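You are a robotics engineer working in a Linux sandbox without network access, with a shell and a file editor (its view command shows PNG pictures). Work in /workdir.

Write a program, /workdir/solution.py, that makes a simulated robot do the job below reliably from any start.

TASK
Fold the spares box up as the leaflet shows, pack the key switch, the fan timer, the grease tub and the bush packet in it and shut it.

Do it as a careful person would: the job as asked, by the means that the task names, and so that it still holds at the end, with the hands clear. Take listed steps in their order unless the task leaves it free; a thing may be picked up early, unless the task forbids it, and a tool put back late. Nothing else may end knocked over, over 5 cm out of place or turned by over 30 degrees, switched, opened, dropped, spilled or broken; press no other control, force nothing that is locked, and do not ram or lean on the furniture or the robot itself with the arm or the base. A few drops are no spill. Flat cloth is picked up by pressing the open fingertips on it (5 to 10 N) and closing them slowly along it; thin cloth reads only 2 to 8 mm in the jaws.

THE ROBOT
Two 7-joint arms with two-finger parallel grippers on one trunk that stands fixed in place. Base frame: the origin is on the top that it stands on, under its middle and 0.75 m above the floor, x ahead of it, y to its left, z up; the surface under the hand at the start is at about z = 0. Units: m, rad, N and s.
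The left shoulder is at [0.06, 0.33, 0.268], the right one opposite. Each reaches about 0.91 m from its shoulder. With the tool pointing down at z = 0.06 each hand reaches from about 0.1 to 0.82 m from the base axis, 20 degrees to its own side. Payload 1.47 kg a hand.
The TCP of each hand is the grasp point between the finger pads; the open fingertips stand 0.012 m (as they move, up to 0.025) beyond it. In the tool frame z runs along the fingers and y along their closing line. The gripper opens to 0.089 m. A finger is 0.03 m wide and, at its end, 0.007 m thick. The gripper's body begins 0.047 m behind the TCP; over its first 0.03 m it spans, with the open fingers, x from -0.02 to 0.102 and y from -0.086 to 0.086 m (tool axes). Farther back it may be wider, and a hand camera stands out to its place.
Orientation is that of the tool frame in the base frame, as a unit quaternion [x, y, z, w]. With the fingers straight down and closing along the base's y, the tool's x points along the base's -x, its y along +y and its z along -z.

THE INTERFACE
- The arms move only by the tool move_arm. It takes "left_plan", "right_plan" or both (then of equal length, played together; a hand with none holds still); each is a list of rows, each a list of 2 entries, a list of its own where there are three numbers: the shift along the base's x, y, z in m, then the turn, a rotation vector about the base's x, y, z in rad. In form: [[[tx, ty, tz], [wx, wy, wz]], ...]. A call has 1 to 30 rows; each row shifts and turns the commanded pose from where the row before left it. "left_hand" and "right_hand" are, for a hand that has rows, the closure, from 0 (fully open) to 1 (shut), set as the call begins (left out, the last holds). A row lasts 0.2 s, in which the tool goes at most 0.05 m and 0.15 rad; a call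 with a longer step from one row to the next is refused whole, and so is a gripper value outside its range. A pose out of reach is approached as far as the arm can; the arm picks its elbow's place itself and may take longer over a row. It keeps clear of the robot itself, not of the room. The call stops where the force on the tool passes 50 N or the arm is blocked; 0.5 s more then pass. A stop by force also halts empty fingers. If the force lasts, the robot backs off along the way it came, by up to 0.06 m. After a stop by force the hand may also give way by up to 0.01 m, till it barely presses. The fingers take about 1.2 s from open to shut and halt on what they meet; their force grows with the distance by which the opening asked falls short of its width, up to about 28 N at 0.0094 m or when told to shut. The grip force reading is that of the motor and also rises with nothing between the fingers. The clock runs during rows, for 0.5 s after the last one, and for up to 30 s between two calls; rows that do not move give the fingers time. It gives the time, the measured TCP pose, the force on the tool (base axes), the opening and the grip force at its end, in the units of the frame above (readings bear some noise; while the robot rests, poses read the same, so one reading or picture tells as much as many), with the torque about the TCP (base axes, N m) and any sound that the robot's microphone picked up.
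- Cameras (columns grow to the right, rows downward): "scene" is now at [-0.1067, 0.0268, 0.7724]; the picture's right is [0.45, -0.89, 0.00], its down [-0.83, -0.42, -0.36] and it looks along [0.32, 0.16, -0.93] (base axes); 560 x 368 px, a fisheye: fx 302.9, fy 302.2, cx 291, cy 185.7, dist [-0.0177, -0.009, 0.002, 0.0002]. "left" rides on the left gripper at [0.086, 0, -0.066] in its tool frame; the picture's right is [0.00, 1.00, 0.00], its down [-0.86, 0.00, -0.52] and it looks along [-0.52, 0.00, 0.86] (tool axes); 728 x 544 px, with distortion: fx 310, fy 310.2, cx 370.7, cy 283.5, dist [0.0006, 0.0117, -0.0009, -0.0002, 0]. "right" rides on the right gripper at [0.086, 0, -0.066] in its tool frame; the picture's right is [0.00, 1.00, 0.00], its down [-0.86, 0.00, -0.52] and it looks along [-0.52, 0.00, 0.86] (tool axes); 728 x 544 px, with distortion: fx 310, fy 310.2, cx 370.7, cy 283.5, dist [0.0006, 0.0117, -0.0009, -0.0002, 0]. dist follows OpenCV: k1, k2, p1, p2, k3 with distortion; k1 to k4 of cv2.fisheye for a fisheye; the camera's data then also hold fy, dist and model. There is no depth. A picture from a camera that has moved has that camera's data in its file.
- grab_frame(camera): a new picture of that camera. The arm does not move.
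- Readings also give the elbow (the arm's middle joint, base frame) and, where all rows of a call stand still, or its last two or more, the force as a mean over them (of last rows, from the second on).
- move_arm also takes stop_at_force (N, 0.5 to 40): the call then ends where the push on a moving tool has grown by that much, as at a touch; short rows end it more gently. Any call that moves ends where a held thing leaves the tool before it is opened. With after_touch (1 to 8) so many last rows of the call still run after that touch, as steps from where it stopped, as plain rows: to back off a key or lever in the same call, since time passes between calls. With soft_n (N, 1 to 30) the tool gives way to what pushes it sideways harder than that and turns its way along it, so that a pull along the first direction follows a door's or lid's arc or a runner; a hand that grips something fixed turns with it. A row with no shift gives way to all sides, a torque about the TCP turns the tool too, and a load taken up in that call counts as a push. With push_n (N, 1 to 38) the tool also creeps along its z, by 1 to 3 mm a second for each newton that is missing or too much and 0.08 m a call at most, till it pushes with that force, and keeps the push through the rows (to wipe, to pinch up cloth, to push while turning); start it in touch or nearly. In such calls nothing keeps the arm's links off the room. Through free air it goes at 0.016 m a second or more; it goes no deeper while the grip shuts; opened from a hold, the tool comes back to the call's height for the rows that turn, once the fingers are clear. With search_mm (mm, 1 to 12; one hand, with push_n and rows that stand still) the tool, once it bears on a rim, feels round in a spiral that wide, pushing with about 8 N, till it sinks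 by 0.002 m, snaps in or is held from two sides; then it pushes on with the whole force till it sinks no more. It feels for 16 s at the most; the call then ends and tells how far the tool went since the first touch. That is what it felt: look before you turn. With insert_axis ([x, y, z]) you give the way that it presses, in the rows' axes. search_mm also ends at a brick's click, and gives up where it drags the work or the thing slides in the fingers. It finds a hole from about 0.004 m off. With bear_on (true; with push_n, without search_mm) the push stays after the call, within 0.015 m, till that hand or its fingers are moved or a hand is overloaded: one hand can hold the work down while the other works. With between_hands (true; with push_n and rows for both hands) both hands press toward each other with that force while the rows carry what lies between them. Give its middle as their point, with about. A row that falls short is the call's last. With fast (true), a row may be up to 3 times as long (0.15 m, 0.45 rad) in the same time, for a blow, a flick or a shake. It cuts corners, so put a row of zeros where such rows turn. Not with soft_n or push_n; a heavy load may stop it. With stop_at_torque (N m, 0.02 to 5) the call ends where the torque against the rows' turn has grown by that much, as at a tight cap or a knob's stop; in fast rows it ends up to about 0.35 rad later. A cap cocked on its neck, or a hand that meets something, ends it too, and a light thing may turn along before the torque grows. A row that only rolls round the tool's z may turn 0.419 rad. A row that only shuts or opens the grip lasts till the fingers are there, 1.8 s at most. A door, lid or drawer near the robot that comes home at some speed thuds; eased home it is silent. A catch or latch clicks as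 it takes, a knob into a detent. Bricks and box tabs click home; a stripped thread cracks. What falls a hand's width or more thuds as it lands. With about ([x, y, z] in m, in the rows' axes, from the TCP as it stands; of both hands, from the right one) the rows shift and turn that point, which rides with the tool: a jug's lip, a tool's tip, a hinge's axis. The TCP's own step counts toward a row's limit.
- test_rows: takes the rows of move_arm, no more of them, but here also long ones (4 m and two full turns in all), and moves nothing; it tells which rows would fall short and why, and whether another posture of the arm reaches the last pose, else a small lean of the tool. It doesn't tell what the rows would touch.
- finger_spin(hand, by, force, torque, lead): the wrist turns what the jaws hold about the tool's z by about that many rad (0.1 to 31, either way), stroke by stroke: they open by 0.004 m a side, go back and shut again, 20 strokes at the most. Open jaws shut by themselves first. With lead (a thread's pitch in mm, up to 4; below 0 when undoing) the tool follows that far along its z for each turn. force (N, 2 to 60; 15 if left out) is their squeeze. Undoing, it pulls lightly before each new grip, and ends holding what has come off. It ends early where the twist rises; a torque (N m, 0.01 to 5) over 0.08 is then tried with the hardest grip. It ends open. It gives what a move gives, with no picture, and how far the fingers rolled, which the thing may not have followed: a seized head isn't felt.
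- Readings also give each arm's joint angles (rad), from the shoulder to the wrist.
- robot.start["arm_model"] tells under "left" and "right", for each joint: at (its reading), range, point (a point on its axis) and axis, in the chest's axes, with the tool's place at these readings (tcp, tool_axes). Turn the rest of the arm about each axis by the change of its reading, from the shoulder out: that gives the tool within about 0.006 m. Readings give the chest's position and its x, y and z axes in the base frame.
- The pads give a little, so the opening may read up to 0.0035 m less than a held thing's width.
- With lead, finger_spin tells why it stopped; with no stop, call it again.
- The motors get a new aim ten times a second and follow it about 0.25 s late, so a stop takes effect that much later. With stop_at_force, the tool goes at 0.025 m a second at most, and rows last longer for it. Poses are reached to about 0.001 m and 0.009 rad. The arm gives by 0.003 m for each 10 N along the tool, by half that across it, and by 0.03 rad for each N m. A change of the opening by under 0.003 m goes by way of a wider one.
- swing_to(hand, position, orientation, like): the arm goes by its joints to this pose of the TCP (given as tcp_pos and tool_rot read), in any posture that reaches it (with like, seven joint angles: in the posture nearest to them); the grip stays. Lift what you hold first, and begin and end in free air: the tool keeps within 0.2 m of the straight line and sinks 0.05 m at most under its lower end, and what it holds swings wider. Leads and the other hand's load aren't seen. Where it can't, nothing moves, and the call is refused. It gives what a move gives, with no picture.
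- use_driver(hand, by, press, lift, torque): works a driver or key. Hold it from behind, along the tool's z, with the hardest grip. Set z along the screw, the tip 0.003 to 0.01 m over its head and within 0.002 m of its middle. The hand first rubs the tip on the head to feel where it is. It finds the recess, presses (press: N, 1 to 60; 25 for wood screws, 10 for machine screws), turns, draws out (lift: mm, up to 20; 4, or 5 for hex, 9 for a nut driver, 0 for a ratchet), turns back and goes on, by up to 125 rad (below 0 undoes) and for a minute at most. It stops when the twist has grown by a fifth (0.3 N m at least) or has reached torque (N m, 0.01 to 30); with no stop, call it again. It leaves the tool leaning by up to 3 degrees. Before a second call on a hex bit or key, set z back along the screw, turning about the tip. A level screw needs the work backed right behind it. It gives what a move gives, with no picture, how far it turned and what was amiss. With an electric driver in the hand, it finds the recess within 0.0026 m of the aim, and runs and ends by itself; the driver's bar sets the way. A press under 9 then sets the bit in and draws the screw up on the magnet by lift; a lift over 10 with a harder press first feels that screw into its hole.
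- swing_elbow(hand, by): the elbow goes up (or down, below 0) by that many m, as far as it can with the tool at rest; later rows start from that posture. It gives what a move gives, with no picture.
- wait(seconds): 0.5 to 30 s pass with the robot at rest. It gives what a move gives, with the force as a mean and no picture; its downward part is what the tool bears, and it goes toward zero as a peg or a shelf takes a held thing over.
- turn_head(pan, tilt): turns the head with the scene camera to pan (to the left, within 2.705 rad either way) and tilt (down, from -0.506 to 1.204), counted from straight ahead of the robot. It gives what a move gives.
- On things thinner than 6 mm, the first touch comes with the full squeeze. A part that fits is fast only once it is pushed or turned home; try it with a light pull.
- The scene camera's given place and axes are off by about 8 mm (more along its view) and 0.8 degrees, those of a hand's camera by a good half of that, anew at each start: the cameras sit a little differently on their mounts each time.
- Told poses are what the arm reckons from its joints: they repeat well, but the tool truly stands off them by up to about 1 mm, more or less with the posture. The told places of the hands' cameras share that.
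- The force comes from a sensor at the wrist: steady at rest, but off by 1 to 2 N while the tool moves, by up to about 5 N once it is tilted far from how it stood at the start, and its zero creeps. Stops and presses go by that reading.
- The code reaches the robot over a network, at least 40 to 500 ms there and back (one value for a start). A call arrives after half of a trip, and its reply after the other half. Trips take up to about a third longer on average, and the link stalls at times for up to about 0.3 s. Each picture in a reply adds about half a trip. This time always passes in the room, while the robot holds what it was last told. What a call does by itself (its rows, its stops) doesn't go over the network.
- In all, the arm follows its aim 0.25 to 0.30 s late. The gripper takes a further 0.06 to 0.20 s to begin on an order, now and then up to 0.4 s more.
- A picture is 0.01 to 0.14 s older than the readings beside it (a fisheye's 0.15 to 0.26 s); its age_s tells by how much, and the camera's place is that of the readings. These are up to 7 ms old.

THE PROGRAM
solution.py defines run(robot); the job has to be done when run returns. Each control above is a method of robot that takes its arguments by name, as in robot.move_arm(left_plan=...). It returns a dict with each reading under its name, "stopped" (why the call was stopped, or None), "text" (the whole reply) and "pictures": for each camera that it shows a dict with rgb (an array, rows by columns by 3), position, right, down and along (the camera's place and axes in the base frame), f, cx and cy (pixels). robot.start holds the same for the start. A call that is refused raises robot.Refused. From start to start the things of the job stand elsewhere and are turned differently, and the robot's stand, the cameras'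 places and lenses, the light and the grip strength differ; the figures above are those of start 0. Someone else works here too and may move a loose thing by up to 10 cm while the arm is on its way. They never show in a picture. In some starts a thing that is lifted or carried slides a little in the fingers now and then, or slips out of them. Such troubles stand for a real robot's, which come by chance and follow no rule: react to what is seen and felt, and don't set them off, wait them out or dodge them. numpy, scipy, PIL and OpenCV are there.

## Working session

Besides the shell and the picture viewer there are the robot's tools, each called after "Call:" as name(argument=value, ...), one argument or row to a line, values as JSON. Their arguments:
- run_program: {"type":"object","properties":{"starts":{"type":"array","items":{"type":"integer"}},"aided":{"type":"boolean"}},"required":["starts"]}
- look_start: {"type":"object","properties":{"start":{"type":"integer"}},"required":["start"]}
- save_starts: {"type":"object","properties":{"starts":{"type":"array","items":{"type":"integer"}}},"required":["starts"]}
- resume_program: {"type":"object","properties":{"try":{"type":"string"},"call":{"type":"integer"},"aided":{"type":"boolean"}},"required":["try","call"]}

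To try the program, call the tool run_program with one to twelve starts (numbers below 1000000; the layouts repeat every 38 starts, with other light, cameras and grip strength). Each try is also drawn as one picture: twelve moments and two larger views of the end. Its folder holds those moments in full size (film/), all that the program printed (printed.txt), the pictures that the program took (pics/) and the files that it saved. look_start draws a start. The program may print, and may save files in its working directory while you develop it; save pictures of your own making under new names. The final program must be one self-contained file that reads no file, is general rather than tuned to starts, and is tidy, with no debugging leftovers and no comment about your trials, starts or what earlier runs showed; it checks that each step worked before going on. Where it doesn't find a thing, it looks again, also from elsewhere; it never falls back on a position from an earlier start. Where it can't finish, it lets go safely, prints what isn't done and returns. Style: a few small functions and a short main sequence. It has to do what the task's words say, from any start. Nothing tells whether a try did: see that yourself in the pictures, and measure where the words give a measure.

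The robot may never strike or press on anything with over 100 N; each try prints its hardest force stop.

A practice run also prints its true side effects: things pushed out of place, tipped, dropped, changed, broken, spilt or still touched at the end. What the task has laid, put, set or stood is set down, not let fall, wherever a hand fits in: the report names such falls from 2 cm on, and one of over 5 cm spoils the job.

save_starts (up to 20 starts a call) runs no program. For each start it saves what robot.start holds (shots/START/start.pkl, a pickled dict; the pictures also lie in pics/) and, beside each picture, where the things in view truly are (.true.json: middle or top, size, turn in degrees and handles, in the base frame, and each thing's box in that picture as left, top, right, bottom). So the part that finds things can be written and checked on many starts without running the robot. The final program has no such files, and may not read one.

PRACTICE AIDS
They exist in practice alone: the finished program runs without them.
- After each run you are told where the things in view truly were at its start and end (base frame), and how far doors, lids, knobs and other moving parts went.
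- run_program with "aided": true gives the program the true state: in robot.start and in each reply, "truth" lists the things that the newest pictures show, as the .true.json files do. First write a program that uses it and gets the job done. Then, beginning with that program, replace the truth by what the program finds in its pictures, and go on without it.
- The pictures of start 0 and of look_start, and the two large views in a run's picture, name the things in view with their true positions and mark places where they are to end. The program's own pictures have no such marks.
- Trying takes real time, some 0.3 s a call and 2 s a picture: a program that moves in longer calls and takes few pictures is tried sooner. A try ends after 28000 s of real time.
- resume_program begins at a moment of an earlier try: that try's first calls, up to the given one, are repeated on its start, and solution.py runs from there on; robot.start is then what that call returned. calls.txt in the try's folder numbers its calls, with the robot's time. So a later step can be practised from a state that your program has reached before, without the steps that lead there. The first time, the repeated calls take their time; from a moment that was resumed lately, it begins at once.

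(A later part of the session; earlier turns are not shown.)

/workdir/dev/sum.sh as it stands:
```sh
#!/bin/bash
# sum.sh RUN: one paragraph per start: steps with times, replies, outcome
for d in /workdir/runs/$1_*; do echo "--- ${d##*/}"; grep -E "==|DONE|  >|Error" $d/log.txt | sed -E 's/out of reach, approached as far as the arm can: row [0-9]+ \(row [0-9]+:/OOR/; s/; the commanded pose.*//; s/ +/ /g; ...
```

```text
start 3: the program ran to its end; ended at 689 s after 364 calls; force stops 0; side effects: none; picture: runs/047_start3/film.png
truly, at the start (base frame, m): spares box middle [0.221, -0.109, 0.002], turned 142.0 degrees; key switch middle [0.323, 0.34, 0.022], turned 168.0 degrees; spares box inside top [0.22, -0.111, 0.003], turned 142.0 degrees; fan timer middle [0.319, 0.249, 0.024], turned 168.0 degrees; grease tub middle [0.225, 0.264, 0.022], turned 168.0 degrees; bush packet middle [0.228, 0.356, 0.019], turned -102.0 degrees; spares box inner wall middle [0.311, 0.005, 0.002], turned to 0.0 degrees (shut 90.0, open 0.0); spares tray middle [0.279, 0.298, 0.007], turned 168.0 degrees; spares box left front ear middle [0.366, -0.101, 0.002], turned to -0.0 degrees (shut 90.0, open 0.0); spares box wall top middle [0.295, -0.015, 0.002], turned to -0.0 degrees (shut 90.0, open 0.0); box leaflet middle [0.577, -0.153, 0.133], turned -88.0 degrees; spares box front wall middle [0.279, -0.035, 0.002], turned to -0.0 degrees (shut 90.0, open 0.0); fan vane middle [0.442, -0.02, 0.655], turned 0.0 degrees; fan vane middle [0.442, 0.05, 0.655], turned 0.0 degrees; spares box left side middle [0.307, -0.177, 0.002], turned to 0.0 degrees (shut 90.0, open 0.0); fan vane middle [0.442, -0.09, 0.655], turned 0.0 degrees
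truly, at the end (base frame, m): spares box middle [0.329, -0.042, 0.002], turned -177.0 degrees; key switch middle [0.323, 0.34, 0.022], turned 168.0 degrees; spares box inside top [0.329, -0.044, 0.003], turned -177.0 degrees; fan timer middle [0.319, 0.249, 0.024], turned 168.0 degrees; grease tub middle [0.225, 0.264, 0.022], turned 168.0 degrees; bush packet middle [0.228, 0.356, 0.019], turned -102.0 degrees; spares box inner wall middle [0.323, 0.068, 0.037], turned to 91.4 degrees (shut 90.0, open 0.0); spares box right back ear middle [0.27, -0.114, 0.026], turned to 90.0 degrees (shut 90.0, open 0.0); spares box left back ear middle [0.396, -0.104, 0.026], turned to 96.3 degrees (shut 90.0, open 0.0); spares box right front ear middle [0.265, 0.024, 0.026], turned to 87.5 degrees (shut 90.0, open 0.0); spares box left front ear middle [0.385, 0.027, 0.026], turned to 96.0 degrees (shut 90.0, open 0.0); spares box back wall middle [0.335, -0.136, 0.002], turned to 0.2 degrees (shut 90.0, open 0.0); spares box right side middle [0.241, -0.047, 0.024], turned to 85.3 degrees (shut 90.0, open 0.0); spares box left side middle [0.417, -0.037, 0.024], turned to 86.2 degrees (shut 90.0, open 0.0); spares box wall top middle [0.322, 0.076, 0.016], turned to 9.6 degrees (shut 90.0, open 0.0); spares box front wall middle [0.324, 0.051, 0.008], turned to 16.5 degrees (shut 90.0, open 0.0)
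truly, parts that move: spares box inner wall turns from 90 (shut) to 0 (open) degrees: 0 at the start, 0 to 154.3 on the way, 91.4 at the end; spares box left front ear turns from 90 (shut) to 0 (open) degrees: -0 at the start, -27.9 to 168.6 on the way, 96 at the end; spares box wall top turns from 90 (shut) to 0 (open) degrees: -0 at the start, -0.1 to 25.6 on the way, 9.6 at the end; spares box front wall turns from 90 (shut) to 0 (open) degrees: -0 at the start, -0.3 to 91.6 on the way, 16.5 at the end; spares box left side turns from 90 (shut) to 0 (open) degrees: 0 at the start, 0 to 146.7 on the way, 86.2 at the end; spares box right front ear turns from 90 (shut) to 0 (open) degrees: -0 at the start, -23.2 to 156.3 on the way, 87.5 at the end; spares box right side turns from 90 (shut) to 0 (open) degrees: 0 at the start, 0 to 144.4 on the way, 85.3 at the end; spares box back wall turns from 90 (shut) to 0 (open) degrees: -0 at the start, -0.1 to 0.4 on the way, 0.2 at the end
Stopped, as the front wall could not be locked. Not done: fold the box, pack it, shut it.

start 4: the program ran to its end; ended at 835 s after 498 calls; force stops 0; side effects: none; picture: runs/047_start4/film.png
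truly, at the start (base frame, m): spares box middle [0.211, 0.158, 0.002], turned 138.0 degrees; key switch middle [0.248, 0.66, 0.022], turned -153.0 degrees; spares box inside top [0.21, 0.157, 0.003], turned 138.0 degrees; fan timer middle [0.303, 0.587, 0.024], turned -153.0 degrees; grease tub middle [0.22, 0.539, 0.022], turned -153.0 degrees; bush packet middle [0.164, 0.611, 0.019], turned -63.0 degrees; box leaflet middle [0.575, 0.168, 0.133], turned -99.0 degrees; spares box left side middle [0.292, 0.085, 0.002], turned to 0.0 degrees (shut 90.0, open 0.0); spares box left front ear middle [0.356, 0.157, 0.002], turned to -0.0 degrees (shut 90.0, open 0.0); spares tray middle [0.24, 0.599, 0.007], turned -153.0 degrees; spares box left back ear middle [0.229, 0.016, 0.002], turned to 0.0 degrees (shut 90.0, open 0.0); rim cap middle [0.442, 0.07, 0.645], turned -90.0 degrees; rim cap middle [0.442, 0.025, 0.645], turned -90.0 degrees; rim cap middle [0.442, -0.02, 0.645], turned -90.0 degrees; fan vane middle [0.442, 0.14, 0.655], turned 0.0 degrees; spares box front wall middle [0.274, 0.228, 0.002], turned to -0.0 degrees (shut 90.0, open 0.0)
truly, at the end (base frame, m): spares box middle [0.308, 0.21, 0.002], turned 176.0 degrees; key switch middle [0.248, 0.66, 0.022], turned -153.0 degrees; spares box inside top [0.308, 0.208, 0.003], turned 176.0 degrees; fan timer middle [0.303, 0.587, 0.024], turned -153.0 degrees; grease tub middle [0.22, 0.539, 0.022], turned -153.0 degrees; bush packet middle [0.164, 0.611, 0.019], turned -63.0 degrees; spares box inner wall middle [0.316, 0.319, 0.058], turned to 1.6 degrees (shut 90.0, open 0.0); spares box right back ear middle [0.24, 0.146, 0.027], turned to 88.3 degrees (shut 90.0, open 0.0); spares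 box left back ear middle [0.366, 0.139, 0.026], turned to 94.0 degrees (shut 90.0, open 0.0); spares box wall top middle [0.316, 0.317, 0.033], turned to 47.3 degrees (shut 90.0, open 0.0); spares box back wall middle [0.301, 0.116, 0.002], turned to 0.2 degrees (shut 90.0, open 0.0); spares box right front ear middle [0.253, 0.282, 0.027], turned to 91.0 degrees (shut 90.0, open 0.0); spares box right side middle [0.219, 0.217, 0.024], turned to 83.6 degrees (shut 90.0, open 0.0); spares box left front ear middle [0.373, 0.273, 0.026], turned to 91.1 degrees (shut 90.0, open 0.0); spares box left side middle [0.396, 0.204, 0.024], turned to 85.2 degrees (shut 90.0, open 0.0); spares box front wall middle [0.315, 0.299, 0.016], turned to 38.1 degrees (shut 90.0, open 0.0)
truly, parts that move: spares box left side turns from 90 (shut) to 0 (open) degrees: 0 at the start, 0 to 146.7 on the way, 85.2 at the end; spares box left front ear turns from 90 (shut) to 0 (open) degrees: -0 at the start, -27.9 to 169.8 on the way, 91.1 at the end; spares box left back ear turns from 90 (shut) to 0 (open) degrees: 0 at the start, -27.9 to 165.8 on the way, 94 at the end; spares box front wall turns from 90 (shut) to 0 (open) degrees: -0 at the start, -0.1 to 91.9 on the way, 38.1 at the end; spares box back wall turns from 90 (shut) to 0 (open) degrees: -0 at the start, -0.8 to 0.9 on the way, 0.2 at the end; spares box left lid wing turns from 90 (shut) to 0 (open) degrees: 0 at the start, -0.4 to 0.1 on the way, 0.1 at the end; spares box wall top turns from 90 (shut) to 0 (open) degrees: -0 at the start, -0.1 to 101.9 on the way, 47.3 at the end; spares box inner wall turns from 90 (shut) to 0 (open) degrees: 0 at the start, 0 to 16.9 on the way, 1.6 at the end
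Stopped, as the front wall could not be locked. Not done: fold the box, pack it, shut it.

start 6: the program ran to its end; ended at 829 s after 477 calls; force stops 0; side effects: none; picture: runs/047_start6/film.png
truly, at the start (base frame, m): spares box middle [0.257, -0.278, 0.002], turned 127.0 degrees; key switch middle [0.248, 0.07, 0.022], turned 70.0 degrees; spares box inside top [0.256, -0.279, 0.003], turned 127.0 degrees; fan timer middle [0.158, 0.086, 0.024], turned 70.0 degrees; grease tub middle [0.186, 0.178, 0.022], turned 70.0 degrees; bush packet middle [0.276, 0.163, 0.019], turned 160.0 degrees; box leaflet middle [0.589, -0.277, 0.133], turned -95.0 degrees; spares box left front ear middle [0.4, -0.307, 0.002], turned to -0.0 degrees (shut 90.0, open 0.0); spares box left side middle [0.322, -0.365, 0.002], turned to 0.0 degrees (shut 90.0, open 0.0); spares tray middle [0.213, 0.12, 0.007], turned 70.0 degrees; spares box wall top middle [0.353, -0.206, 0.002], turned to -0.0 degrees (shut 90.0, open 0.0); spares box front wall middle [0.332, -0.221, 0.002], turned to -0.0 degrees (shut 90.0, open 0.0); spares box inner wall middle [0.373, -0.19, 0.002], turned to 0.0 degrees (shut 90.0, open 0.0); spares box right front ear middle [0.269, -0.132, 0.002], turned to -0.0 degrees (shut 90.0, open 0.0); rim cap middle [0.442, -0.33, 0.645], turned -90.0 degrees; rim cap middle [0.442, -0.375, 0.645], turned -90.0 degrees
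truly, at the end (base frame, m): spares box middle [0.326, -0.205, 0.002], turned -179.0 degrees; key switch middle [0.248, 0.07, 0.022], turned 70.0 degrees; spares box inside top [0.326, -0.206, 0.003], turned -179.0 degrees; fan timer middle [0.158, 0.086, 0.024], turned 70.0 degrees; grease tub middle [0.186, 0.178, 0.022], turned 70.0 degrees; bush packet middle [0.276, 0.163, 0.019], turned 160.0 degrees; spares box inner wall middle [0.324, -0.093, 0.037], turned to 90.6 degrees (shut 90.0, open 0.0); spares box right back ear middle [0.264, -0.274, 0.026], turned to 90.0 degrees (shut 90.0, open 0.0); spares box left back ear middle [0.391, -0.268, 0.026], turned to 97.4 degrees (shut 90.0, open 0.0); spares box right front ear middle [0.265, -0.136, 0.027], turned to 85.5 degrees (shut 90.0, open 0.0); spares box left front ear middle [0.385, -0.137, 0.026], turned to 94.1 degrees (shut 90.0, open 0.0); spares box wall top middle [0.324, -0.087, 0.015], turned to 8.9 degrees (shut 90.0, open 0.0); spares box back wall middle [0.328, -0.299, 0.002], turned to 0.2 degrees (shut 90.0, open 0.0); spares box right side middle [0.238, -0.207, 0.024], turned to 84.6 degrees (shut 90.0, open 0.0); spares box front wall middle [0.324, -0.111, 0.008], turned to 15.7 degrees (shut 90.0, open 0.0); spares box left side middle [0.415, -0.203, 0.024], turned to 85.1 degrees (shut 90.0, open 0.0)
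truly, parts that move: spares box left front ear turns from 90 (shut) to 0 (open) degrees: -0 at the start, -27.9 to 164.7 on the way, 94.1 at the end; spares box left side turns from 90 (shut) to 0 (open) degrees: 0 at the start, 0 to 146.8 on the way, 85.1 at the end; spares box wall top turns from 90 (shut) to 0 (open) degrees: -0 at the start, -0.1 to 25.6 on the way, 8.9 at the end; spares box front wall turns from 90 (shut) to 0 (open) degrees: -0 at the start, -0.2 to 90.8 on the way, 15.7 at the end; spares box inner wall turns from 90 (shut) to 0 (open) degrees: 0 at the start, 0 to 154.7 on the way, 90.6 at the end; spares box right front ear turns from 90 (shut) to 0 (open) degrees: -0 at the start, -22.8 to 150.6 on the way, 85.5 at the end; spares box left back ear turns from 90 (shut) to 0 (open) degrees: 0 at the start, -27.9 to 171.1 on the way, 97.4 at the end; spares box back wall turns from 90 (shut) to 0 (open) degrees: -0 at the start, -0.1 to 1.1 on the way, 0.2 at the end
Stopped, as the front wall could not be locked. Not done: fold the box, pack it, shut it.

start 8: the program ran to its end; ended at 709 s after 325 calls; force stops 0; side effects: none; picture: runs/047_start8/film.png
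truly, at the start (base frame, m): spares box middle [0.224, -0.205, 0.002], turned 161.0 degrees; key switch middle [0.228, 0.234, 0.022], turned -82.0 degrees; spares box inside top [0.224, -0.207, 0.003], turned 161.0 degrees; fan timer middle [0.315, 0.261, 0.024], turned -82.0 degrees; grease tub middle [0.334, 0.168, 0.022], turned -82.0 degrees; bush packet middle [0.247, 0.138, 0.019], turned 8.0 degrees; box leaflet middle [0.601, -0.227, 0.133], turned -86.0 degrees; spares box left front ear middle [0.359, -0.149, 0.002], turned to -0.0 degrees (shut 90.0, open 0.0); spares box left side middle [0.327, -0.241, 0.002], turned to 0.0 degrees (shut 90.0, open 0.0); spares box inner wall middle [0.271, -0.067, 0.002], turned to 0.0 degrees (shut 90.0, open 0.0); spares box wall top middle [0.263, -0.091, 0.002], turned to -0.0 degrees (shut 90.0, open 0.0); spares box front wall middle [0.255, -0.116, 0.002], turned to -0.0 degrees (shut 90.0, open 0.0); spares tray middle [0.283, 0.206, 0.007], turned -82.0 degrees; rim cap middle [0.442, 0.18, 0.645], turned -90.0 degrees; rim cap middle [0.442, 0.135, 0.645], turned -90.0 degrees; rim cap middle [0.442, 0.09, 0.645], turned -90.0 degrees
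truly, at the end (base frame, m): spares box middle [0.326, -0.124, 0.002], turned -178.0 degrees; key switch middle [0.228, 0.234, 0.022], turned -82.0 degrees; spares box inside top [0.326, -0.126, 0.003], turned -178.0 degrees; fan timer middle [0.315, 0.261, 0.024], turned -82.0 degrees; grease tub middle [0.334, 0.168, 0.022], turned -82.0 degrees; bush packet middle [0.247, 0.138, 0.019], turned 8.0 degrees; spares box inner wall middle [0.322, -0.013, 0.036], turned to 91.0 degrees (shut 90.0, open 0.0); spares box right back ear middle [0.266, -0.194, 0.025], turned to 90.4 degrees (shut 90.0, open 0.0); spares box left back ear middle [0.391, -0.187, 0.025], turned to 94.9 degrees (shut 90.0, open 0.0); spares box left front ear middle [0.383, -0.057, 0.026], turned to 96.8 degrees (shut 90.0, open 0.0); spares box right front ear middle [0.264, -0.057, 0.026], turned to 87.4 degrees (shut 90.0, open 0.0); spares box back wall middle [0.33, -0.218, 0.002], turned to 0.1 degrees (shut 90.0, open 0.0); spares box right side middle [0.238, -0.127, 0.024], turned to 86.7 degrees (shut 90.0, open 0.0); spares box wall top middle [0.321, -0.006, 0.015], turned to 9.5 degrees (shut 90.0, open 0.0); spares box left side middle [0.414, -0.12, 0.024], turned to 86.4 degrees (shut 90.0, open 0.0); spares box front wall middle [0.322, -0.031, 0.008], turned to 15.5 degrees (shut 90.0, open 0.0)
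truly, parts that move: spares box left front ear turns from 90 (shut) to 0 (open) degrees: -0 at the start, -28.1 to 168.6 on the way, 96.8 at the end; spares box left side turns from 90 (shut) to 0 (open) degrees: 0 at the start, 0 to 146.9 on the way, 86.4 at the end; spares box inner wall turns from 90 (shut) to 0 (open) degrees: 0 at the start, 0 to 154.6 on the way, 91 at the end; spares box wall top turns from 90 (shut) to 0 (open) degrees: -0 at the start, -0.1 to 25.6 on the way, 9.5 at the end; spares box front wall turns from 90 (shut) to 0 (open) degrees: -0 at the start, -0.2 to 90.6 on the way, 15.5 at the end; spares box right front ear turns from 90 (shut) to 0 (open) degrees: -0 at the start, -27.9 to 151.6 on the way, 87.4 at the end; spares box right side turns from 90 (shut) to 0 (open) degrees: 0 at the start, 0 to 146.7 on the way, 86.7 at the end; spares box left back ear turns from 90 (shut) to 0 (open) degrees: 0 at the start, -28.1 to 166.8 on the way, 94.9 at the end
Stopped, as the front wall could not be locked. Not done: fold the box, pack it, shut it.

start 9: the program ran to its end; ended at 656 s after 405 calls; force stops 0; side effects: none; picture: runs/047_start9/film.png
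truly, at the start (base frame, m): spares box middle [0.197, -0.093, 0.002], turned -55.0 degrees; key switch middle [0.314, 0.282, 0.022], turned 70.0 degrees; spares box inside top [0.198, -0.092, 0.003], turned -55.0 degrees; fan timer middle [0.224, 0.299, 0.024], turned 70.0 degrees; grease tub middle [0.252, 0.39, 0.022], turned 70.0 degrees; bush packet middle [0.343, 0.375, 0.019], turned 160.0 degrees; spares box lid flap middle [0.417, 0.059, 0.002], turned to 0.0 degrees (shut 90.0, open 0.0); spares box lid middle [0.348, 0.011, 0.002], turned to 0.0 degrees (shut 90.0, open 0.0); box leaflet middle [0.597, 0.117, 0.133], turned -92.0 degrees; spares box right lid wing middle [0.406, -0.069, 0.002], turned to 0.0 degrees (shut 90.0, open 0.0); spares box left lid wing middle [0.294, 0.094, 0.002], turned to 0.0 degrees (shut 90.0, open 0.0); spares box back wall middle [0.274, -0.04, 0.002], turned to -0.0 degrees (shut 90.0, open 0.0); spares box right back ear middle [0.336, -0.13, 0.002], turned to 0.0 degrees (shut 90.0, open 0.0); spares box left back ear middle [0.212, 0.05, 0.002], turned to 0.0 degrees (shut 90.0, open 0.0); spares tray middle [0.279, 0.332, 0.007], turned 70.0 degrees; fan vane middle [0.442, 0.01, 0.655], turned 0.0 degrees
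truly, at the end (base frame, m): spares box middle [0.322, -0.012, 0.002], turned -179.0 degrees; key switch middle [0.314, 0.282, 0.022], turned 70.0 degrees; spares box inside top [0.322, -0.014, 0.003], turned -179.0 degrees; fan timer middle [0.224, 0.299, 0.024], turned 70.0 degrees; grease tub middle [0.252, 0.39, 0.022], turned 70.0 degrees; bush packet middle [0.343, 0.375, 0.019], turned 160.0 degrees; spares box left front ear middle [0.382, 0.054, 0.027], turned to 96.8 degrees (shut 90.0, open 0.0); spares box right front ear middle [0.26, 0.055, 0.027], turned to 89.5 degrees (shut 90.0, open 0.0); spares box left side middle [0.411, -0.011, 0.024], turned to 83.1 degrees (shut 90.0, open 0.0); spares box right back ear middle [0.259, -0.082, 0.027], turned to 89.3 degrees (shut 90.0, open 0.0); spares box right side middle [0.233, -0.014, 0.024], turned to 83.0 degrees (shut 90.0, open 0.0); spares box lid middle [0.325, -0.195, 0.002], turned to -0.1 degrees (shut 90.0, open 0.0); spares box left back ear middle [0.387, -0.077, 0.027], turned to 95.8 degrees (shut 90.0, open 0.0); spares box front wall middle [0.32, 0.082, 0.002], turned to -0.0 degrees (shut 90.0, open 0.0); spares box inner wall middle [0.319, 0.131, 0.012], turned to 23.5 degrees (shut 90.0, open 0.0); spares box back wall middle [0.324, -0.106, 0.002], turned to 0.1 degrees (shut 90.0, open 0.0)
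truly, parts that move: spares box lid flap turns from 90 (shut) to 0 (open) degrees: 0 at the start, 0 to 0.1 on the way, 0 at the end; spares box lid turns from 90 (shut) to 0 (open) degrees: 0 at the start, -0.3 to 0 on the way, -0.1 at the end; spares box right lid wing turns from 90 (shut) to 0 (open) degrees: 0 at the start, -0.1 to 0.2 on the way, 0.2 at the end; spares box left lid wing turns from 90 (shut) to 0 (open) degrees: 0 at the start, 0 to 0.2 on the way, 0.2 at the end; spares box back wall turns from 90 (shut) to 0 (open) degrees: -0 at the start, -0.1 to 0.3 on the way, 0.1 at the end; spares box right back ear turns from 90 (shut) to 0 (open) degrees: 0 at the start, -25.9 to 157.5 on the way, 89.3 at the end; spares box left back ear turns from 90 (shut) to 0 (open) degrees: 0 at the start, -27.9 to 168.4 on the way, 95.8 at the end; spares box left side turns from 90 (shut) to 0 (open) degrees: 0 at the start, 0 to 146.6 on the way, 83.1 at the end
Stopped, as the front wall could not be locked. Not done: fold the box, pack it, shut it.

start 11: the program ran to its end; ended at 904 s after 465 calls; force stops 1, the hardest at 50 N; side effects: none; picture: runs/047_start11/film.png
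truly, at the start (base frame, m): spares box middle [0.167, -0.067, 0.002], turned -118.0 degrees; key switch middle [0.247, 0.303, 0.022], turned -47.0 degrees; spares box inside top [0.169, -0.067, 0.003], turned -118.0 degrees; fan timer middle [0.303, 0.376, 0.024], turned -47.0 degrees; grease tub middle [0.371, 0.31, 0.022], turned -47.0 degrees; bush packet middle [0.318, 0.236, 0.019], turned 43.0 degrees; box leaflet middle [0.582, 0.031, 0.133], turned -92.0 degrees; spares box left lid wing middle [0.378, -0.068, 0.002], turned to 0.0 degrees (shut 90.0, open 0.0); spares tray middle [0.308, 0.312, 0.007], turned -47.0 degrees; spares box left back ear middle [0.301, -0.015, 0.002], turned to 0.0 degrees (shut 90.0, open 0.0); spares box left side middle [0.219, 0.03, 0.002], turned to 0.0 degrees (shut 90.0, open 0.0); fan head tray middle [0.56, 0.08, 0.645], turned -90.0 degrees; spares box lid middle [0.329, -0.153, 0.002], turned to 0.0 degrees (shut 90.0, open 0.0); fan vane middle [0.442, 0.08, 0.655], turned 0.0 degrees; spares box lid flap middle [0.403, -0.194, 0.002], turned to 0.0 degrees (shut 90.0, open 0.0); fan vane middle [0.442, 0.01, 0.655], turned 0.0 degrees
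truly, at the end (base frame, m): spares box middle [0.314, -0.019, 0.002], turned 170.0 degrees; key switch middle [0.247, 0.303, 0.022], turned -47.0 degrees; spares box inside top [0.314, -0.02, 0.003], turned 170.0 degrees; fan timer middle [0.303, 0.376, 0.024], turned -47.0 degrees; grease tub middle [0.371, 0.31, 0.022], turned -47.0 degrees; bush packet middle [0.312, 0.266, 0.019], turned 40.0 degrees; spares box inner wall middle [0.333, 0.091, 0.056], turned to 47.3 degrees (shut 90.0, open 0.0); spares box right back ear middle [0.241, -0.075, 0.026], turned to 90.5 degrees (shut 90.0, open 0.0); spares box left back ear middle [0.365, -0.094, 0.026], turned to 95.7 degrees (shut 90.0, open 0.0); spares box wall top middle [0.332, 0.09, 0.031], turned to 9.0 degrees (shut 90.0, open 0.0); spares box right front ear middle [0.267, 0.059, 0.026], turned to 88.2 degrees (shut 90.0, open 0.0); spares box left front ear middle [0.384, 0.038, 0.026], turned to 90.6 degrees (shut 90.0, open 0.0); spares box front wall middle [0.329, 0.07, 0.015], turned to 36.8 degrees (shut 90.0, open 0.0); spares box back wall middle [0.298, -0.112, 0.002], turned to 0.1 degrees (shut 90.0, open 0.0); spares box right side middle [0.227, -0.004, 0.024], turned to 85.7 degrees (shut 90.0, open 0.0); spares box left side middle [0.401, -0.034, 0.024], turned to 86.4 degrees (shut 90.0, open 0.0)
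truly, parts that move: spares box left lid wing turns from 90 (shut) to 0 (open) degrees: 0 at the start, 0 to 0.3 on the way, 0.1 at the end; spares box left back ear turns from 90 (shut) to 0 (open) degrees: 0 at the start, -29.4 to 167.4 on the way, 95.7 at the end; spares box left side turns from 90 (shut) to 0 (open) degrees: 0 at the start, -0.1 to 147.1 on the way, 86.4 at the end; spares box lid turns from 90 (shut) to 0 (open) degrees: 0 at the start, -0.5 to 0.1 on the way, -0.5 at the end; spares box lid flap turns from 90 (shut) to 0 (open) degrees: 0 at the start, 0 to 0.1 on the way, 0.1 at the end; spares box left front ear turns from 90 (shut) to 0 (open) degrees: -0 at the start, -29.4 to 168.5 on the way, 90.6 at the end; spares box back wall turns from 90 (shut) to 0 (open) degrees: -0 at the start, -0.1 to 0.5 on the way, 0.1 at the end; spares box front wall turns from 90 (shut) to 0 (open) degrees: -0 at the start, -0.2 to 90.8 on the way, 36.8 at the end
Stopped, as the front wall could not be locked. Not done: fold the box, pack it, shut it.

start 22: the program ran to its end; ended at 725 s after 426 calls; force stops 0; side effects: none; picture: runs/047_start22/film.png
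truly, at the start (base frame, m): spares box middle [0.228, -0.14, 0.002], turned 114.0 degrees; key switch middle [0.256, 0.132, 0.022], turned 94.0 degrees; spares box inside top [0.227, -0.14, 0.003], turned 114.0 degrees; fan timer middle [0.168, 0.111, 0.024], turned 94.0 degrees; grease tub middle [0.156, 0.206, 0.022], turned 94.0 degrees; bush packet middle [0.245, 0.229, 0.019], turned -176.0 degrees; box leaflet middle [0.54, -0.076, 0.133], turned -88.0 degrees; spares box inner wall middle [0.361, -0.08, 0.002], turned to 0.0 degrees (shut 90.0, open 0.0); spares box wall top middle [0.338, -0.09, 0.002], turned to -0.0 degrees (shut 90.0, open 0.0); spares box left front ear middle [0.361, -0.199, 0.002], turned to -0.0 degrees (shut 90.0, open 0.0); spares box front wall middle [0.314, -0.101, 0.002], turned to -0.0 degrees (shut 90.0, open 0.0); fan head tray middle [0.51, -0.07, 0.645], turned -90.0 degrees; spares box right front ear middle [0.271, 0.0, 0.002], turned to -0.0 degrees (shut 90.0, open 0.0); spares tray middle [0.204, 0.164, 0.007], turned 94.0 degrees; spares box left side middle [0.273, -0.239, 0.002], turned to 0.0 degrees (shut 90.0, open 0.0); fan vane middle [0.392, -0.07, 0.655], turned 0.0 degrees
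truly, at the end (base frame, m): spares box middle [0.288, -0.162, 0.002], turned -176.0 degrees; key switch middle [0.256, 0.132, 0.022], turned 94.0 degrees; spares box inside top [0.288, -0.163, 0.003], turned -176.0 degrees; fan timer middle [0.168, 0.111, 0.024], turned 94.0 degrees; grease tub middle [0.156, 0.206, 0.022], turned 94.0 degrees; bush packet middle [0.245, 0.229, 0.019], turned -176.0 degrees; spares box left front ear middle [0.344, -0.093, 0.027], turned to 97.1 degrees (shut 90.0, open 0.0); spares box right front ear middle [0.222, -0.097, 0.028], turned to 87.2 degrees (shut 90.0, open 0.0); spares box left side middle [0.377, -0.155, 0.024], turned to 83.3 degrees (shut 90.0, open 0.0); spares box right back ear middle [0.229, -0.233, 0.027], turned to 92.1 degrees (shut 90.0, open 0.0); spares box right side middle [0.199, -0.168, 0.024], turned to 82.1 degrees (shut 90.0, open 0.0); spares box lid middle [0.302, -0.344, 0.002], turned to -0.1 degrees (shut 90.0, open 0.0); spares box left back ear middle [0.357, -0.223, 0.027], turned to 95.0 degrees (shut 90.0, open 0.0); spares box front wall middle [0.281, -0.068, 0.002], turned to 0.1 degrees (shut 90.0, open 0.0); spares box inner wall middle [0.277, -0.019, 0.012], turned to 24.9 degrees (shut 90.0, open 0.0); spares box wall top middle [0.279, -0.042, 0.002], turned to 1.9 degrees (shut 90.0, open 0.0)
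truly, parts that move: spares box inner wall turns from 90 (shut) to 0 (open) degrees: 0 at the start, 0 to 53.4 on the way, 24.9 at the end; spares box wall top turns from 90 (shut) to 0 (open) degrees: -0 at the start, -0.1 to 12.8 on the way, 1.9 at the end; spares box left front ear turns from 90 (shut) to 0 (open) degrees: -0 at the start, -27.9 to 170.4 on the way, 97.1 at the end; spares box front wall turns from 90 (shut) to 0 (open) degrees: -0 at the start, -0.2 to 9.7 on the way, 0.1 at the end; spares box right front ear turns from 90 (shut) to 0 (open) degrees: -0 at the start, -23.7 to 148.9 on the way, 87.2 at the end; spares box left side turns from 90 (shut) to 0 (open) degrees: 0 at the start, 0 to 146.7 on the way, 83.3 at the end; spares box right side turns from 90 (shut) to 0 (open) degrees: 0 at the start, 0 to 144.6 on the way, 82.1 at the end; spares box back wall turns from 90 (shut) to 0 (open) degrees: -0 at the start, -0.1 to 1 on the way, 0.1 at the end
Stopped, as the front wall could not be locked. Not done: fold the box, pack it, shut it.

start 27: the program ran to its end; ended at 678 s after 336 calls; force stops 0; side effects: none; picture: runs/047_start27/film.png
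truly, at the start (base frame, m): spares box middle [0.049, -0.157, 0.002], turned -85.0 degrees; key switch middle [0.22, 0.107, 0.022], turned 8.0 degrees; spares box inside top [0.051, -0.157, 0.003], turned -85.0 degrees; fan timer middle [0.193, 0.194, 0.024], turned 8.0 degrees; grease tub middle [0.287, 0.212, 0.022], turned 8.0 degrees; bush packet middle [0.315, 0.125, 0.019], turned 98.0 degrees; box leaflet middle [0.544, -0.146, 0.133], turned -85.0 degrees; spares box lid flap middle [0.316, -0.135, 0.002], turned to 0.0 degrees (shut 90.0, open 0.0); spares box lid middle [0.232, -0.142, 0.002], turned to -0.0 degrees (shut 90.0, open 0.0); spares box right lid wing middle [0.243, -0.24, 0.002], turned to 0.0 degrees (shut 90.0, open 0.0); spares tray middle [0.248, 0.161, 0.007], turned 8.0 degrees; spares box left lid wing middle [0.227, -0.043, 0.002], turned to 0.0 degrees (shut 90.0, open 0.0); rim cap middle [0.392, 0.23, 0.645], turned -90.0 degrees; rim cap middle [0.392, 0.185, 0.645], turned -90.0 degrees; fan head tray middle [0.51, -0.07, 0.645], turned -90.0 degrees; rim cap middle [0.392, 0.14, 0.645], turned -90.0 degrees
truly, at the end (base frame, m): spares box middle [0.291, -0.16, 0.002], turned -179.0 degrees; key switch middle [0.22, 0.107, 0.022], turned 8.0 degrees; spares box inside top [0.292, -0.162, 0.003], turned -179.0 degrees; fan timer middle [0.193, 0.194, 0.024], turned 8.0 degrees; grease tub middle [0.287, 0.212, 0.022], turned 8.0 degrees; bush packet middle [0.315, 0.125, 0.019], turned 98.0 degrees; spares box inner wall middle [0.289, -0.048, 0.037], turned to 90.8 degrees (shut 90.0, open 0.0); spares box right back ear middle [0.23, -0.229, 0.026], turned to 90.2 degrees (shut 90.0, open 0.0); spares box left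 back ear middle [0.356, -0.224, 0.026], turned to 97.3 degrees (shut 90.0, open 0.0); spares box right front ear middle [0.23, -0.091, 0.026], turned to 86.1 degrees (shut 90.0, open 0.0); spares box left front ear middle [0.35, -0.093, 0.026], turned to 94.3 degrees (shut 90.0, open 0.0); spares box right side middle [0.203, -0.162, 0.024], turned to 86.1 degrees (shut 90.0, open 0.0); spares box back wall middle [0.293, -0.254, 0.002], turned to 0.1 degrees (shut 90.0, open 0.0); spares box wall top middle [0.289, -0.042, 0.015], turned to 9.1 degrees (shut 90.0, open 0.0); spares box front wall middle [0.29, -0.066, 0.008], turned to 15.7 degrees (shut 90.0, open 0.0); spares box left side middle [0.38, -0.158, 0.024], turned to 86.1 degrees (shut 90.0, open 0.0)
truly, parts that move: spares box lid flap turns from 90 (shut) to 0 (open) degrees: 0 at the start, 0 to 0.1 on the way, 0.1 at the end; spares box lid turns from 90 (shut) to 0 (open) degrees: -0 at the start, -0.3 to -0 on the way, -0.3 at the end; spares box right lid wing turns from 90 (shut) to 0 (open) degrees: 0 at the start, 0 to 0.1 on the way, 0.1 at the end; spares box left lid wing turns from 90 (shut) to 0 (open) degrees: 0 at the start, 0 to 0.1 on the way, 0.1 at the end; spares box back wall turns from 90 (shut) to 0 (open) degrees: -0 at the start, -0.4 to 1.5 on the way, 0.1 at the end; spares box left back ear turns from 90 (shut) to 0 (open) degrees: 0 at the start, -27.9 to 169.7 on the way, 97.3 at the end; spares box right back ear turns from 90 (shut) to 0 (open) degrees: 0 at the start, -26.5 to 157.8 on the way, 90.2 at the end; spares box left side turns from 90 (shut) to 0 (open) degrees: 0 at the start, -0.1 to 146.7 on the way, 86.1 at the end
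Stopped, as the front wall could not be locked. Not done: fold the box, pack it, shut it.

start 29: the program ran to its end; ended at 796 s after 423 calls; force stops 0; side effects: none; picture: runs/047_start29/film.png
truly, at the start (base frame, m): spares box middle [0.129, -0.16, 0.002], turned -88.0 degrees; key switch middle [0.305, 0.176, 0.022], turned 165.0 degrees; spares box inside top [0.131, -0.16, 0.003], turned -88.0 degrees; fan timer middle [0.297, 0.085, 0.024], turned 165.0 degrees; grease tub middle [0.204, 0.104, 0.022], turned 165.0 degrees; bush packet middle [0.21, 0.195, 0.019], turned -105.0 degrees; spares box left lid wing middle [0.312, -0.055, 0.002], turned to 0.0 degrees (shut 90.0, open 0.0); spares box lid middle [0.312, -0.154, 0.002], turned to 0.0 degrees (shut 90.0, open 0.0); spares tray middle [0.259, 0.136, 0.007], turned 165.0 degrees; box leaflet middle [0.535, -0.149, 0.133], turned -102.0 degrees; spares box left back ear middle [0.219, -0.048, 0.002], turned to 0.0 degrees (shut 90.0, open 0.0); rim cap middle [0.392, 0.185, 0.645], turned -90.0 degrees; rim cap middle [0.392, 0.14, 0.645], turned -90.0 degrees; spares box lid flap middle [0.396, -0.152, 0.002], turned to 0.0 degrees (shut 90.0, open 0.0); spares box back wall middle [0.223, -0.157, 0.002], turned to -0.0 degrees (shut 90.0, open 0.0); rim cap middle [0.392, 0.23, 0.645], turned -90.0 degrees
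truly, at the end (base frame, m): spares box middle [0.256, -0.191, 0.002], turned 173.0 degrees; key switch middle [0.305, 0.176, 0.022], turned 165.0 degrees; spares box inside top [0.256, -0.193, 0.003], turned 173.0 degrees; fan timer middle [0.297, 0.085, 0.024], turned 165.0 degrees; grease tub middle [0.204, 0.104, 0.022], turned 165.0 degrees; bush packet middle [0.21, 0.195, 0.019], turned -105.0 degrees; spares box inner wall middle [0.269, -0.081, 0.037], turned to 91.2 degrees (shut 90.0, open 0.0); spares box right back ear middle [0.186, -0.247, 0.026], turned to 98.9 degrees (shut 90.0, open 0.0); spares box left back ear middle [0.311, -0.262, 0.026], turned to 98.2 degrees (shut 90.0, open 0.0); spares box right front ear middle [0.205, -0.114, 0.026], turned to 85.1 degrees (shut 90.0, open 0.0); spares box left front ear middle [0.323, -0.132, 0.026], turned to 93.1 degrees (shut 90.0, open 0.0); spares box back wall middle [0.245, -0.284, 0.002], turned to 0.2 degrees (shut 90.0, open 0.0); spares box right side middle [0.168, -0.18, 0.024], turned to 85.6 degrees (shut 90.0, open 0.0); spares box wall top middle [0.27, -0.074, 0.015], turned to 9.5 degrees (shut 90.0, open 0.0); spares box left side middle [0.344, -0.201, 0.024], turned to 85.3 degrees (shut 90.0, open 0.0); spares box front wall middle [0.267, -0.098, 0.008], turned to 15.9 degrees (shut 90.0, open 0.0)
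truly, parts that move: spares box left lid wing turns from 90 (shut) to 0 (open) degrees: 0 at the start, 0 to 0.2 on the way, 0 at the end; spares box lid turns from 90 (shut) to 0 (open) degrees: 0 at the start, -0.3 to 0.1 on the way, -0.3 at the end; spares box left back ear turns from 90 (shut) to 0 (open) degrees: 0 at the start, -27.8 to 172 on the way, 98.2 at the end; spares box lid flap turns from 90 (shut) to 0 (open) degrees: 0 at the start, 0 to 0.2 on the way, 0.1 at the end; spares box back wall turns from 90 (shut) to 0 (open) degrees: -0 at the start, -0.2 to 1.1 on the way, 0.2 at the end; spares box right lid wing turns from 90 (shut) to 0 (open) degrees: 0 at the start, -0.1 to 0.2 on the way, 0.2 at the end; spares box left side turns from 90 (shut) to 0 (open) degrees: 0 at the start, 0 to 146.3 on the way, 85.3 at the end; spares box right back ear turns from 90 (shut) to 0 (open) degrees: 0 at the start, -25.6 to 166.6 on the way, 98.9 at the end
Stopped, as the front wall could not be locked. Not done: fold the box, pack it, shut it.
```

```bash
cd /workdir; bash dev/sum.sh 047 "push|pressed|touch|held thing" 1300 | sed -E 's/ t=[0-9]+//g; s/\[[0-9]+\] ([a-z])/\1/g'
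```

```text
--- 047_start1
far side|near side|near back ear|near back ear|far back ear|far back ear|far front ear|near front ear|front wall|[289] > heard: click, click|far wing|tuck|near wing|back wall|back wall|key switch|fan timer|grease tub|bush packet|lid|[578] DONE|
--- 047_start11
[27] > stop (left hand): F passed its limit at 50 N (the readings are from after the stop)|far side|near side|near back ear|far back ear|far front ear|near front ear|front wall|front wall|front wall|[463] NOT DONE the front wall could not be locked|
--- 047_start13
far side|near side|near back ear|near back ear|far back ear|far back ear|far front ear|near front ear|front wall|[261] > heard: click, click|far wing|tuck|near wing|back wall|back wall|key switch|fan timer|grease tub|bush packet|lid|[539] DONE|
--- 047_start2
far side|near side|[114] > stop (right hand): F passed its limit at 50 N (the readings are from after the stop)|near side|near side|near side|near back ear|far back ear|far front ear|near front ear|near front ear|front wall|front wall|[444] NOT DONE the front wall could not be locked|
--- 047_start22
far side|near side|near back ear|far back ear|far front ear|near front ear|near front ear|front wall|front wall|front wall|front wall|[424] NOT DONE the front wall could not be locked|
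--- 047_start27
far side|near side|near back ear|far back ear|far front ear|near front ear|front wall|[334] NOT DONE the front wall could not be locked|
--- 047_start29
far side|near side|near back ear|near back ear|near back ear|near back ear|far back ear|far front ear|near front ear|front wall|front wall|[421] NOT DONE the front wall could not be locked|
--- 047_start3
far side|near side|near back ear|far back ear|far front ear|near front ear|front wall|front wall|[362] NOT DONE the front wall could not be locked|
--- 047_start4
far side|near side|near back ear|near back ear|far back ear|far front ear|near front ear|front wall|front wall|front wall|front wall|[496] NOT DONE the front wall could not be locked|
--- 047_start6
far side|near side|near back ear|far back ear|far front ear|near front ear|front wall|front wall|front wall|front wall|[475] NOT DONE the front wall could not be locked|
--- 047_start8
far side|near side|near back ear|far back ear|far front ear|near front ear|front wall|[323] NOT DONE the front wall could not be locked|
--- 047_start9
far side|near side|near back ear|far back ear|far front ear|near front ear|front wall|front wall|front wall|front wall|[403] NOT DONE the front wall could not be locked|
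```

```bash
cd /workdir && for s in 1 8; do echo "--- $s"; sed -n '/== front wall/,/far wing\|NOT DONE/p' runs/047_start$s/log.txt | grep -v "  fit" | cut -c1-120 | head -48; done
```

```text
--- 1
[211] == front wall t=447
[217] pressed [-2.2 -4.9 19.2] [324.7 143.3   3.5  -1.6  -0.9 -24.5]
[218] bear [-4.1 -9.2 26.3] [324.9 143.7   3.5  -1.6  -0.9 -24.5]
[225] edge 0.6 [ 2.1 -0.1] [ 0.5 14.8  0.6]
[226] lifted 12 [14.8 -2.2] -0.2
[227] lifted 27 [15.5 -4.6] 0.1
[228] lifted 63 [ 4.1 -3. ] -2.7
[230]   pried FW=-0 WT=18 IW=2
[236] edge 0.6 [-2.8  0.4] [0.1 6.7 1.9]
[237] lifted 12 [ 1.2 -0.9] -4.8
[238] lifted 21 [ 0.8 -0.6] -6.6
[240]   pried FW=0 WT=18 IW=2
[246] edge 0.6 [-2.1  0.3] [0.  7.2 1.8]
[247] lifted 12 [ 1.3 -0.5] -3.6
[249]   pried FW=0 WT=18 IW=3
[255] edge 0.6 [-1.7 -0.1] [-0.1  6.6  1.5]
[256] lifted 12 [ 1.6 -0.7] -4.3
[257] lifted 21 [ 1.3 -1.1] -6.9
[258] lifted 27 [ 1.9 -1.4] -9.6
[259] lifted 33 [ 1.3 -1.3] -11.2
[260] lifted 39 [ 2.  -1.8] -13.5
[261] lifted 48 [ 0.5 -1.8] -13.8
[262] lifted 63 [ 1.4 -2.2] -13.9
[264]   pried FW=15 WT=19 IW=2
[266] rolled [-0.7 -1.2  4.3]
[267] topped [-0.6  0.1  2.2] 49.5
[277]   > stopped in row 3 (left hand): the held thing left the tool; the commanded pose is now the measured one
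[279] down [-0.3  4.4  6.7] 29.2 9.3
[280]   > stopped in row 3 (left hand): the held thing left the tool; the commanded pose is now the measured one
[281] pinch 9.2 [-1.1  7.4 10.8]
[289]   > heard: click, click
[289] seated [-0.5 -0.3  1.5] 48.7
[293] == far wing t=588
--- 8
[202] == front wall t=460
[208] pressed [-5.1 -2.  26.2] [ 327.5 -181.1    5.1    1.9    6.9  -20.6]
[209] bear [-5.1 -2.6 28.9] [ 327.5 -181.     5.     1.9    6.8  -20.6]
[216] edge 0.9 [-0.5 -0.2] [ 0.2 11.9  0.7]
[217] lifted 12 [11.2 -2.6] 0.2
[218] lifted 27 [15.  -5.7] 0.0
[219] lifted 63 [14.1 -3.2] -1.9
[221]   pried IW=25 WT=2 FW=-0
[227] edge 0.9 [-4.6 -0.4] [-0.3  5.8  2.3]
[228] lifted 12 [ 1.  -0.9] -7.3
[230]   pried IW=25 WT=3 FW=-0
[236] edge 0.9 [-4.5 -0. ] [-1.   7.2  5. ]
[237] lifted 12 [ 0.9 -0.7] -7.5
[239]   pried IW=25 WT=3 FW=-0
[245] edge 0.9 [-4.  -0.2] [0.5 5.9 2.9]
[246] lifted 12 [ 1.5 -0.7] -7.4
[247] lifted 21 [ 1.5 -1.2] -9.6
[248] lifted 27 [ 1.6 -1.5] -11.8
[249] lifted 33 [ 1.4 -2.4] -11.4
[250] lifted 39 [ 0.9 -2.3] -11.5
[251] lifted 48 [ 1.  -1.9] -12.1
[252] lifted 63 [ 0.6 -2.4] -11.9
[254]   pried IW=25 WT=2 FW=12
[256] rolled [ 0.9 -0.7  2.7]
[257] topped [-0.3 -0.3  1.7] 56.2
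[268] down [-0.5  2.6  7.7] 28.8 9.0
[269] pinch 0.0 [0.1 0.7 2.6]
[277] seated [-0.1  0.4 -0.5] 39.3
[280] seated [4.6 0.2 4.8] 43.9
[283] seated [-5.4 -0.7  5.3] 42.2
[287] down [-0.4 -0.2  0.2] 28.1 6.3
[288] pinch 0.0 [-0.6  0.  -0.8]
[296] seated [-0.6  0.2 -0.6] 39.7
[299] seated [-0.1  2.7  7.6] 44.0
[302] seated [-5.3 -0.4  5.2] 42.5
[306] down [-0.8 -0.3 -0.3] 28.1 6.2
[307] pinch 0.0 [-0.9  0.  -0.3]
[315] seated [ 0.  -0.2 -0.2] 39.5
[318] seated [-0.2  2.2  7.6] 43.6
[321] seated [-4.9 -0.8  4.8] 41.8
[323] NOT DONE the front wall could not be locked
```

```bash
cd /workdir && for s in 1 13 2 3 4 6 8 9 11 22 27 29; do echo "--- $s: $(sed -n '/== front wall/,/far wing\|NOT DONE/p' runs/047_start$s/log.txt | grep -E "==|pried|lifted|rolled" | awk '{ if ($2=="lifted") {a=$3} else if ($2=="pried") {printf "%s(%s,%s,%s) ", a, substr($3,4), substr($5,4), substr($4,4)} else if ($2=="rolled") {printf "ROLLED "} else {printf "| "} }')"; done; diff /tmp/src_045/30_ops.py src/30_ops.py | grep -E "^<" | sed -n 1,120p
```

```text
--- 1: | 63(-0,2,18) 21(0,2,18) 12(0,3,18) 63(15,2,19) ROLLED | 
--- 13: | 63(-0,2,18) 63(14,2,18) ROLLED | 
--- 2: | 63(20,0,4) 12(20,0,5) 12(20,0,5) 12(20,0,5) | 63(22,-0,5) 12(22,0,5) 63(21,15,5) ROLLED 
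--- 3: | 63(23,-0,3) 12(24,-0,3) 12(24,-0,3) 12(24,-0,3) | 63(24,-0,3) 12(24,-0,3) 12(24,0,3) 63(24,14,3) ROLLED 
--- 4: | 63(0,2,18) 12(-0,3,18) 12(-0,3,18) 12(-0,3,18) | 63(-0,2,21) 12(0,2,21) 12(0,2,21) 12(0,2,21) | 12(0,3,21) 12(-0,2,21) 12(0,2,21) 21(0,2,21) | 63(-0,3,22) 63(15,2,21) ROLLED 
--- 6: | 63(1,25,-0) 21(1,26,0) 12(2,26,-0) 12(2,26,-0) | 63(1,25,-0) 12(1,26,0) 12(2,26,-0) 12(1,26,-0) | 63(1,25,-0) 12(1,26,0) 12(1,26,-0) 12(1,26,-0) | 63(1,26,-0) 12(2,26,-0) 63(1,25,12) ROLLED 
--- 8: | 63(25,-0,2) 12(25,-0,3) 12(25,-0,3) 63(25,12,2) ROLLED 
--- 9: | 63(-0,21,2) 12(-0,21,2) 12(-0,21,2) 12(-0,21,2) | 63(0,22,2) 12(-0,22,2) 12(-0,22,2) 12(-0,22,2) | 63(-0,23,2) 12(0,24,3) 21(0,23,2) 12(-0,24,3) | 12(0,24,3) 12(0,24,2) 12(0,23,2) 12(-0,24,2) 
--- 11: | 63(-0,22,3) 12(-0,22,4) 12(0,22,4) 12(-0,22,4) | 12(-0,22,4) 12(0,22,3) 12(0,22,3) 12(-0,22,3) | 63(0,22,3) 12(0,22,3) 12(0,22,3) 63(15,22,3) ROLLED 
--- 22: | 63(24,-0,2) 12(24,-0,2) 12(24,-0,2) 12(24,-0,2) | 63(24,-0,2) 12(24,0,2) 12(24,-0,2) 12(24,0,2) | 63(25,-0,2) 12(25,-0,2) 12(25,-0,2) 12(25,-0,2) | 63(25,-0,2) 12(25,0,2) 12(25,-0,2) 12(25,0,2) 
--- 27: | 63(-0,24,1) 12(-0,24,2) 12(-0,24,2) 63(14,24,1) ROLLED 
--- 29: | 63(-0,25,2) 12(-0,25,2) 12(-0,25,2) 12(-0,25,2) | 63(-0,25,2) 12(-0,25,2) 63(14,25,1) ROLLED 
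< def crease(bench, hand, pin, name, along, azimuth, preload, angle, length=None):
<     """Lifts a flap by its edge with the side of the shut fingers, folds it over to the angle and holds it there."""
<     arms, (_, outward, root, outline) = bench.arms, PANELS[name]
<     length = length or max(outline @ unit(outward)) - root
<     out, hinge = unit(outward + bench.box[2]), turned(np.abs(unit(outward + 90)), bench.box[2])
< 
<     def dip(lean):
<         return np.abs(np.radians([lean @ out, lean @ hinge])) @ [HALF_FINGER, 6]
< 
<     def at(r, z):
<         xy = bench.box[:2] + along * hinge + (r + HALF_FINGER) * out
<         return np.array([*xy, z + dip(lean_off(hand, xy)), azimuth + bench.box[2], *lean_off(hand, xy)])
< 
<     def corner(pose):
<         return (pose[:2] - bench.box[:2]) @ out - HALF_FINGER, pose[2] - dip(pose[4:])
< 
<     def behind(a):
<         c, s = unit(a)
<         return at(root + (length - 9) * c + 1.5 * s, table + 1 + (length - 9) * s - 1.5 * c)
< 
<     def pry():
<         """Presses on the edge of the flat flap, takes it up along its arc and lets it spring part of the way back."""
<         arms.move(hand, at(edge + 9, table + 0.3), at(edge - 1, table + 0.3), step=3)
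<         arms.press(hand, [*(preload * out), 2], 0.35, 5)
<         felt = root + np.clip(corner(arms.pose(hand))[0] - edge, -2.5, 2.5)
<         arm, low = np.subtract(corner(arms.aim[hand]), (felt, 0))
<         log('edge', table, np.array(corner(arms.pose(hand))) - (edge, table), arms.force(hand), length - arm, low, arms.aim[hand][4:])
<         for angles in np.split(np.arange(3, 65, 3), [4, 9]):
<             arms.move(hand, *[at(felt + r, low + z) for r, z in max(arm, length - 13) * unit(angles).T], step=6)
<             push = np.array([arms.force(hand)[:2] @ out, arms.force(hand)[2]]) @ unit(angles[-1])
<             arm += np.clip(0.3 * (push - preload), -1.5, 1.5)
<             log('lifted', push, np.hypot(*np.subtract(corner(arms.pose(hand)), (felt, table))) - length)
<         arms.move(hand, at(root + 0.7 * length, length), at(edge + 8, length / 2), at(edge + 8, table + 2), step=15)
<         return felt
< 
<     edge = root + length
<     hold(bench, OTHER[hand], at(edge + 9, 6), *pin)
<     touched = arms.touch(hand, at(edge + 9, -4), step=2)
<     table = corner(arms.pose(hand))[1]
<     if not touched or table > 3:
<         return
<     if bench.folds.get(name, 0) < 15:
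<         root = pry()
<     log('  pried', true_folds(0).get(name) if snap(arms, hand, True) else '')
<     arms.move(hand, *[behind(a) for a in np.arange(18, angle, 8)], behind(angle), step=8)
<     if angle > 100:
<         asked = angle
<             r, z = corner(arms.pose(hand))
<             asked += np.clip(angle - 2.5 - np.degrees(np.arctan2(z - table - 1, r - root)), -6, 6)
<             arms.move(hand, *[behind(asked)] * 5)
<         log('held', asked, arms.force(hand))
<         arms.move(hand, *[behind(a) for a in np.linspace(angle, 90, 5)], at(root + length / 2, length), step=12)
<     """Raises the front wall and lays the inner wall over the ears; tells whether the fingers rest on it."""
<     pin = [(0, -56), 0, (0, -24), 28]
<     if 'inner wall' in bench.folds:
<         hold(bench, RIGHT, bench.pose((0, 142), 10, 90), *pin)
<         way = (105, 22), (89, 30), (88, 46), (83, 52), (70, 54)
<     else:
<         make_room(bench, EARED_ROOM, bench.box[:2], (86.5, 0), 90, slack=8)
<         crease(bench, LEFT, pin, 'front wall', 0, 90, 8 + effort, 90, length=94.5)
<         way = (88, 84), (72, 82), (59, 73), (45, 62), (47, 55)
<     bench.arms.move(LEFT, *[bench.pose((0, y), z, 90) for y, z in way], step=6)
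<     log('rolled', bench.arms.force(LEFT))
<     return bench.arms.touch(LEFT, bench.pose((0, 52), 42, 90), force=7)
< def pinch_front(bench):
<     """Follows the inner wall down with the inner finger and pinches it against the front wall."""
< 
<     def jaws(inner, z, width):
<         return bench.pose((0, inner + width / 2), z - shortening(width), 0)
< 
<         arms.move(LEFT, *[jaws(inner, z, width)] * 2, width=width, step=6)
<     for _ in range(3):
<         arms.insist(LEFT, *[jaws(48, 18, 28)] * 2, width=28, step=6)
<         arms.insist(LEFT, jaws(46, 6, 28), step=4)
<     """Rolls the front wall over the ears and presses it down till its tabs are heard to click."""
<     arms, parts, locked = bench.arms, ('front wall', 'wall top', 'inner wall'), bench.arms.clicks + 2
<         if roll_front(bench, effort):
<             pinch_front(bench)
<             bench.folds.update(dict.fromkeys(parts, 48))
<             for x in (0, -45, 45):
<                 if x == 0 or arms.clicks < locked:
<                     arms.travel({LEFT: bench.pose((x, 66), 56, 90)}, width=0)
<                     arms.touch(LEFT, bench.pose((x, 66), 25, 90), force=25)
<                     log('seated', arms.force(LEFT), arms.pose(LEFT)[2])
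<         if arms.clicks >= locked:
<             bench.folds.update(dict.fromkeys((*parts, 'far front ear', 'near front ear'), 90))
<         crease(bench, LEFT, [spot, -70, (0, -18)], name, -174, -180, 11 + effort, 155 + effort)
<         crease(bench, RIGHT, [(35, -165), 70, (15, 3)], name, -178, 180, 11 + effort, 155 + effort)
<     crease(bench, RIGHT, [(20, -170), 0, (0, 25)], name, -25, -90, 13 + effort, 140 + effort)
<     def lower(*angles):
<         arms.move(RIGHT, *[behind_lid(bench, 90, a, 50, -15) for a in angles], step=5)
<     lower(35, 48, 58)
<     arms.move(LEFT, guide(80, 54), step=5)
<     lower(64)
<     arms.move(LEFT, guide(60.5, 53), step=4)
<     lower(72, 80)
<     arms.touch(RIGHT, behind_lid(bench, 90, 105, 50, -15), force=12)
<     log('pressed', arms.force(RIGHT), arms.pose(RIGHT)[2])
<     arms.move(RIGHT, *[arms.aim[RIGHT]] * 10, arms.raised(RIGHT, 70), step=4)
<     bench.folds['back wall'] = 88
<         action(bench, name, effort)
```

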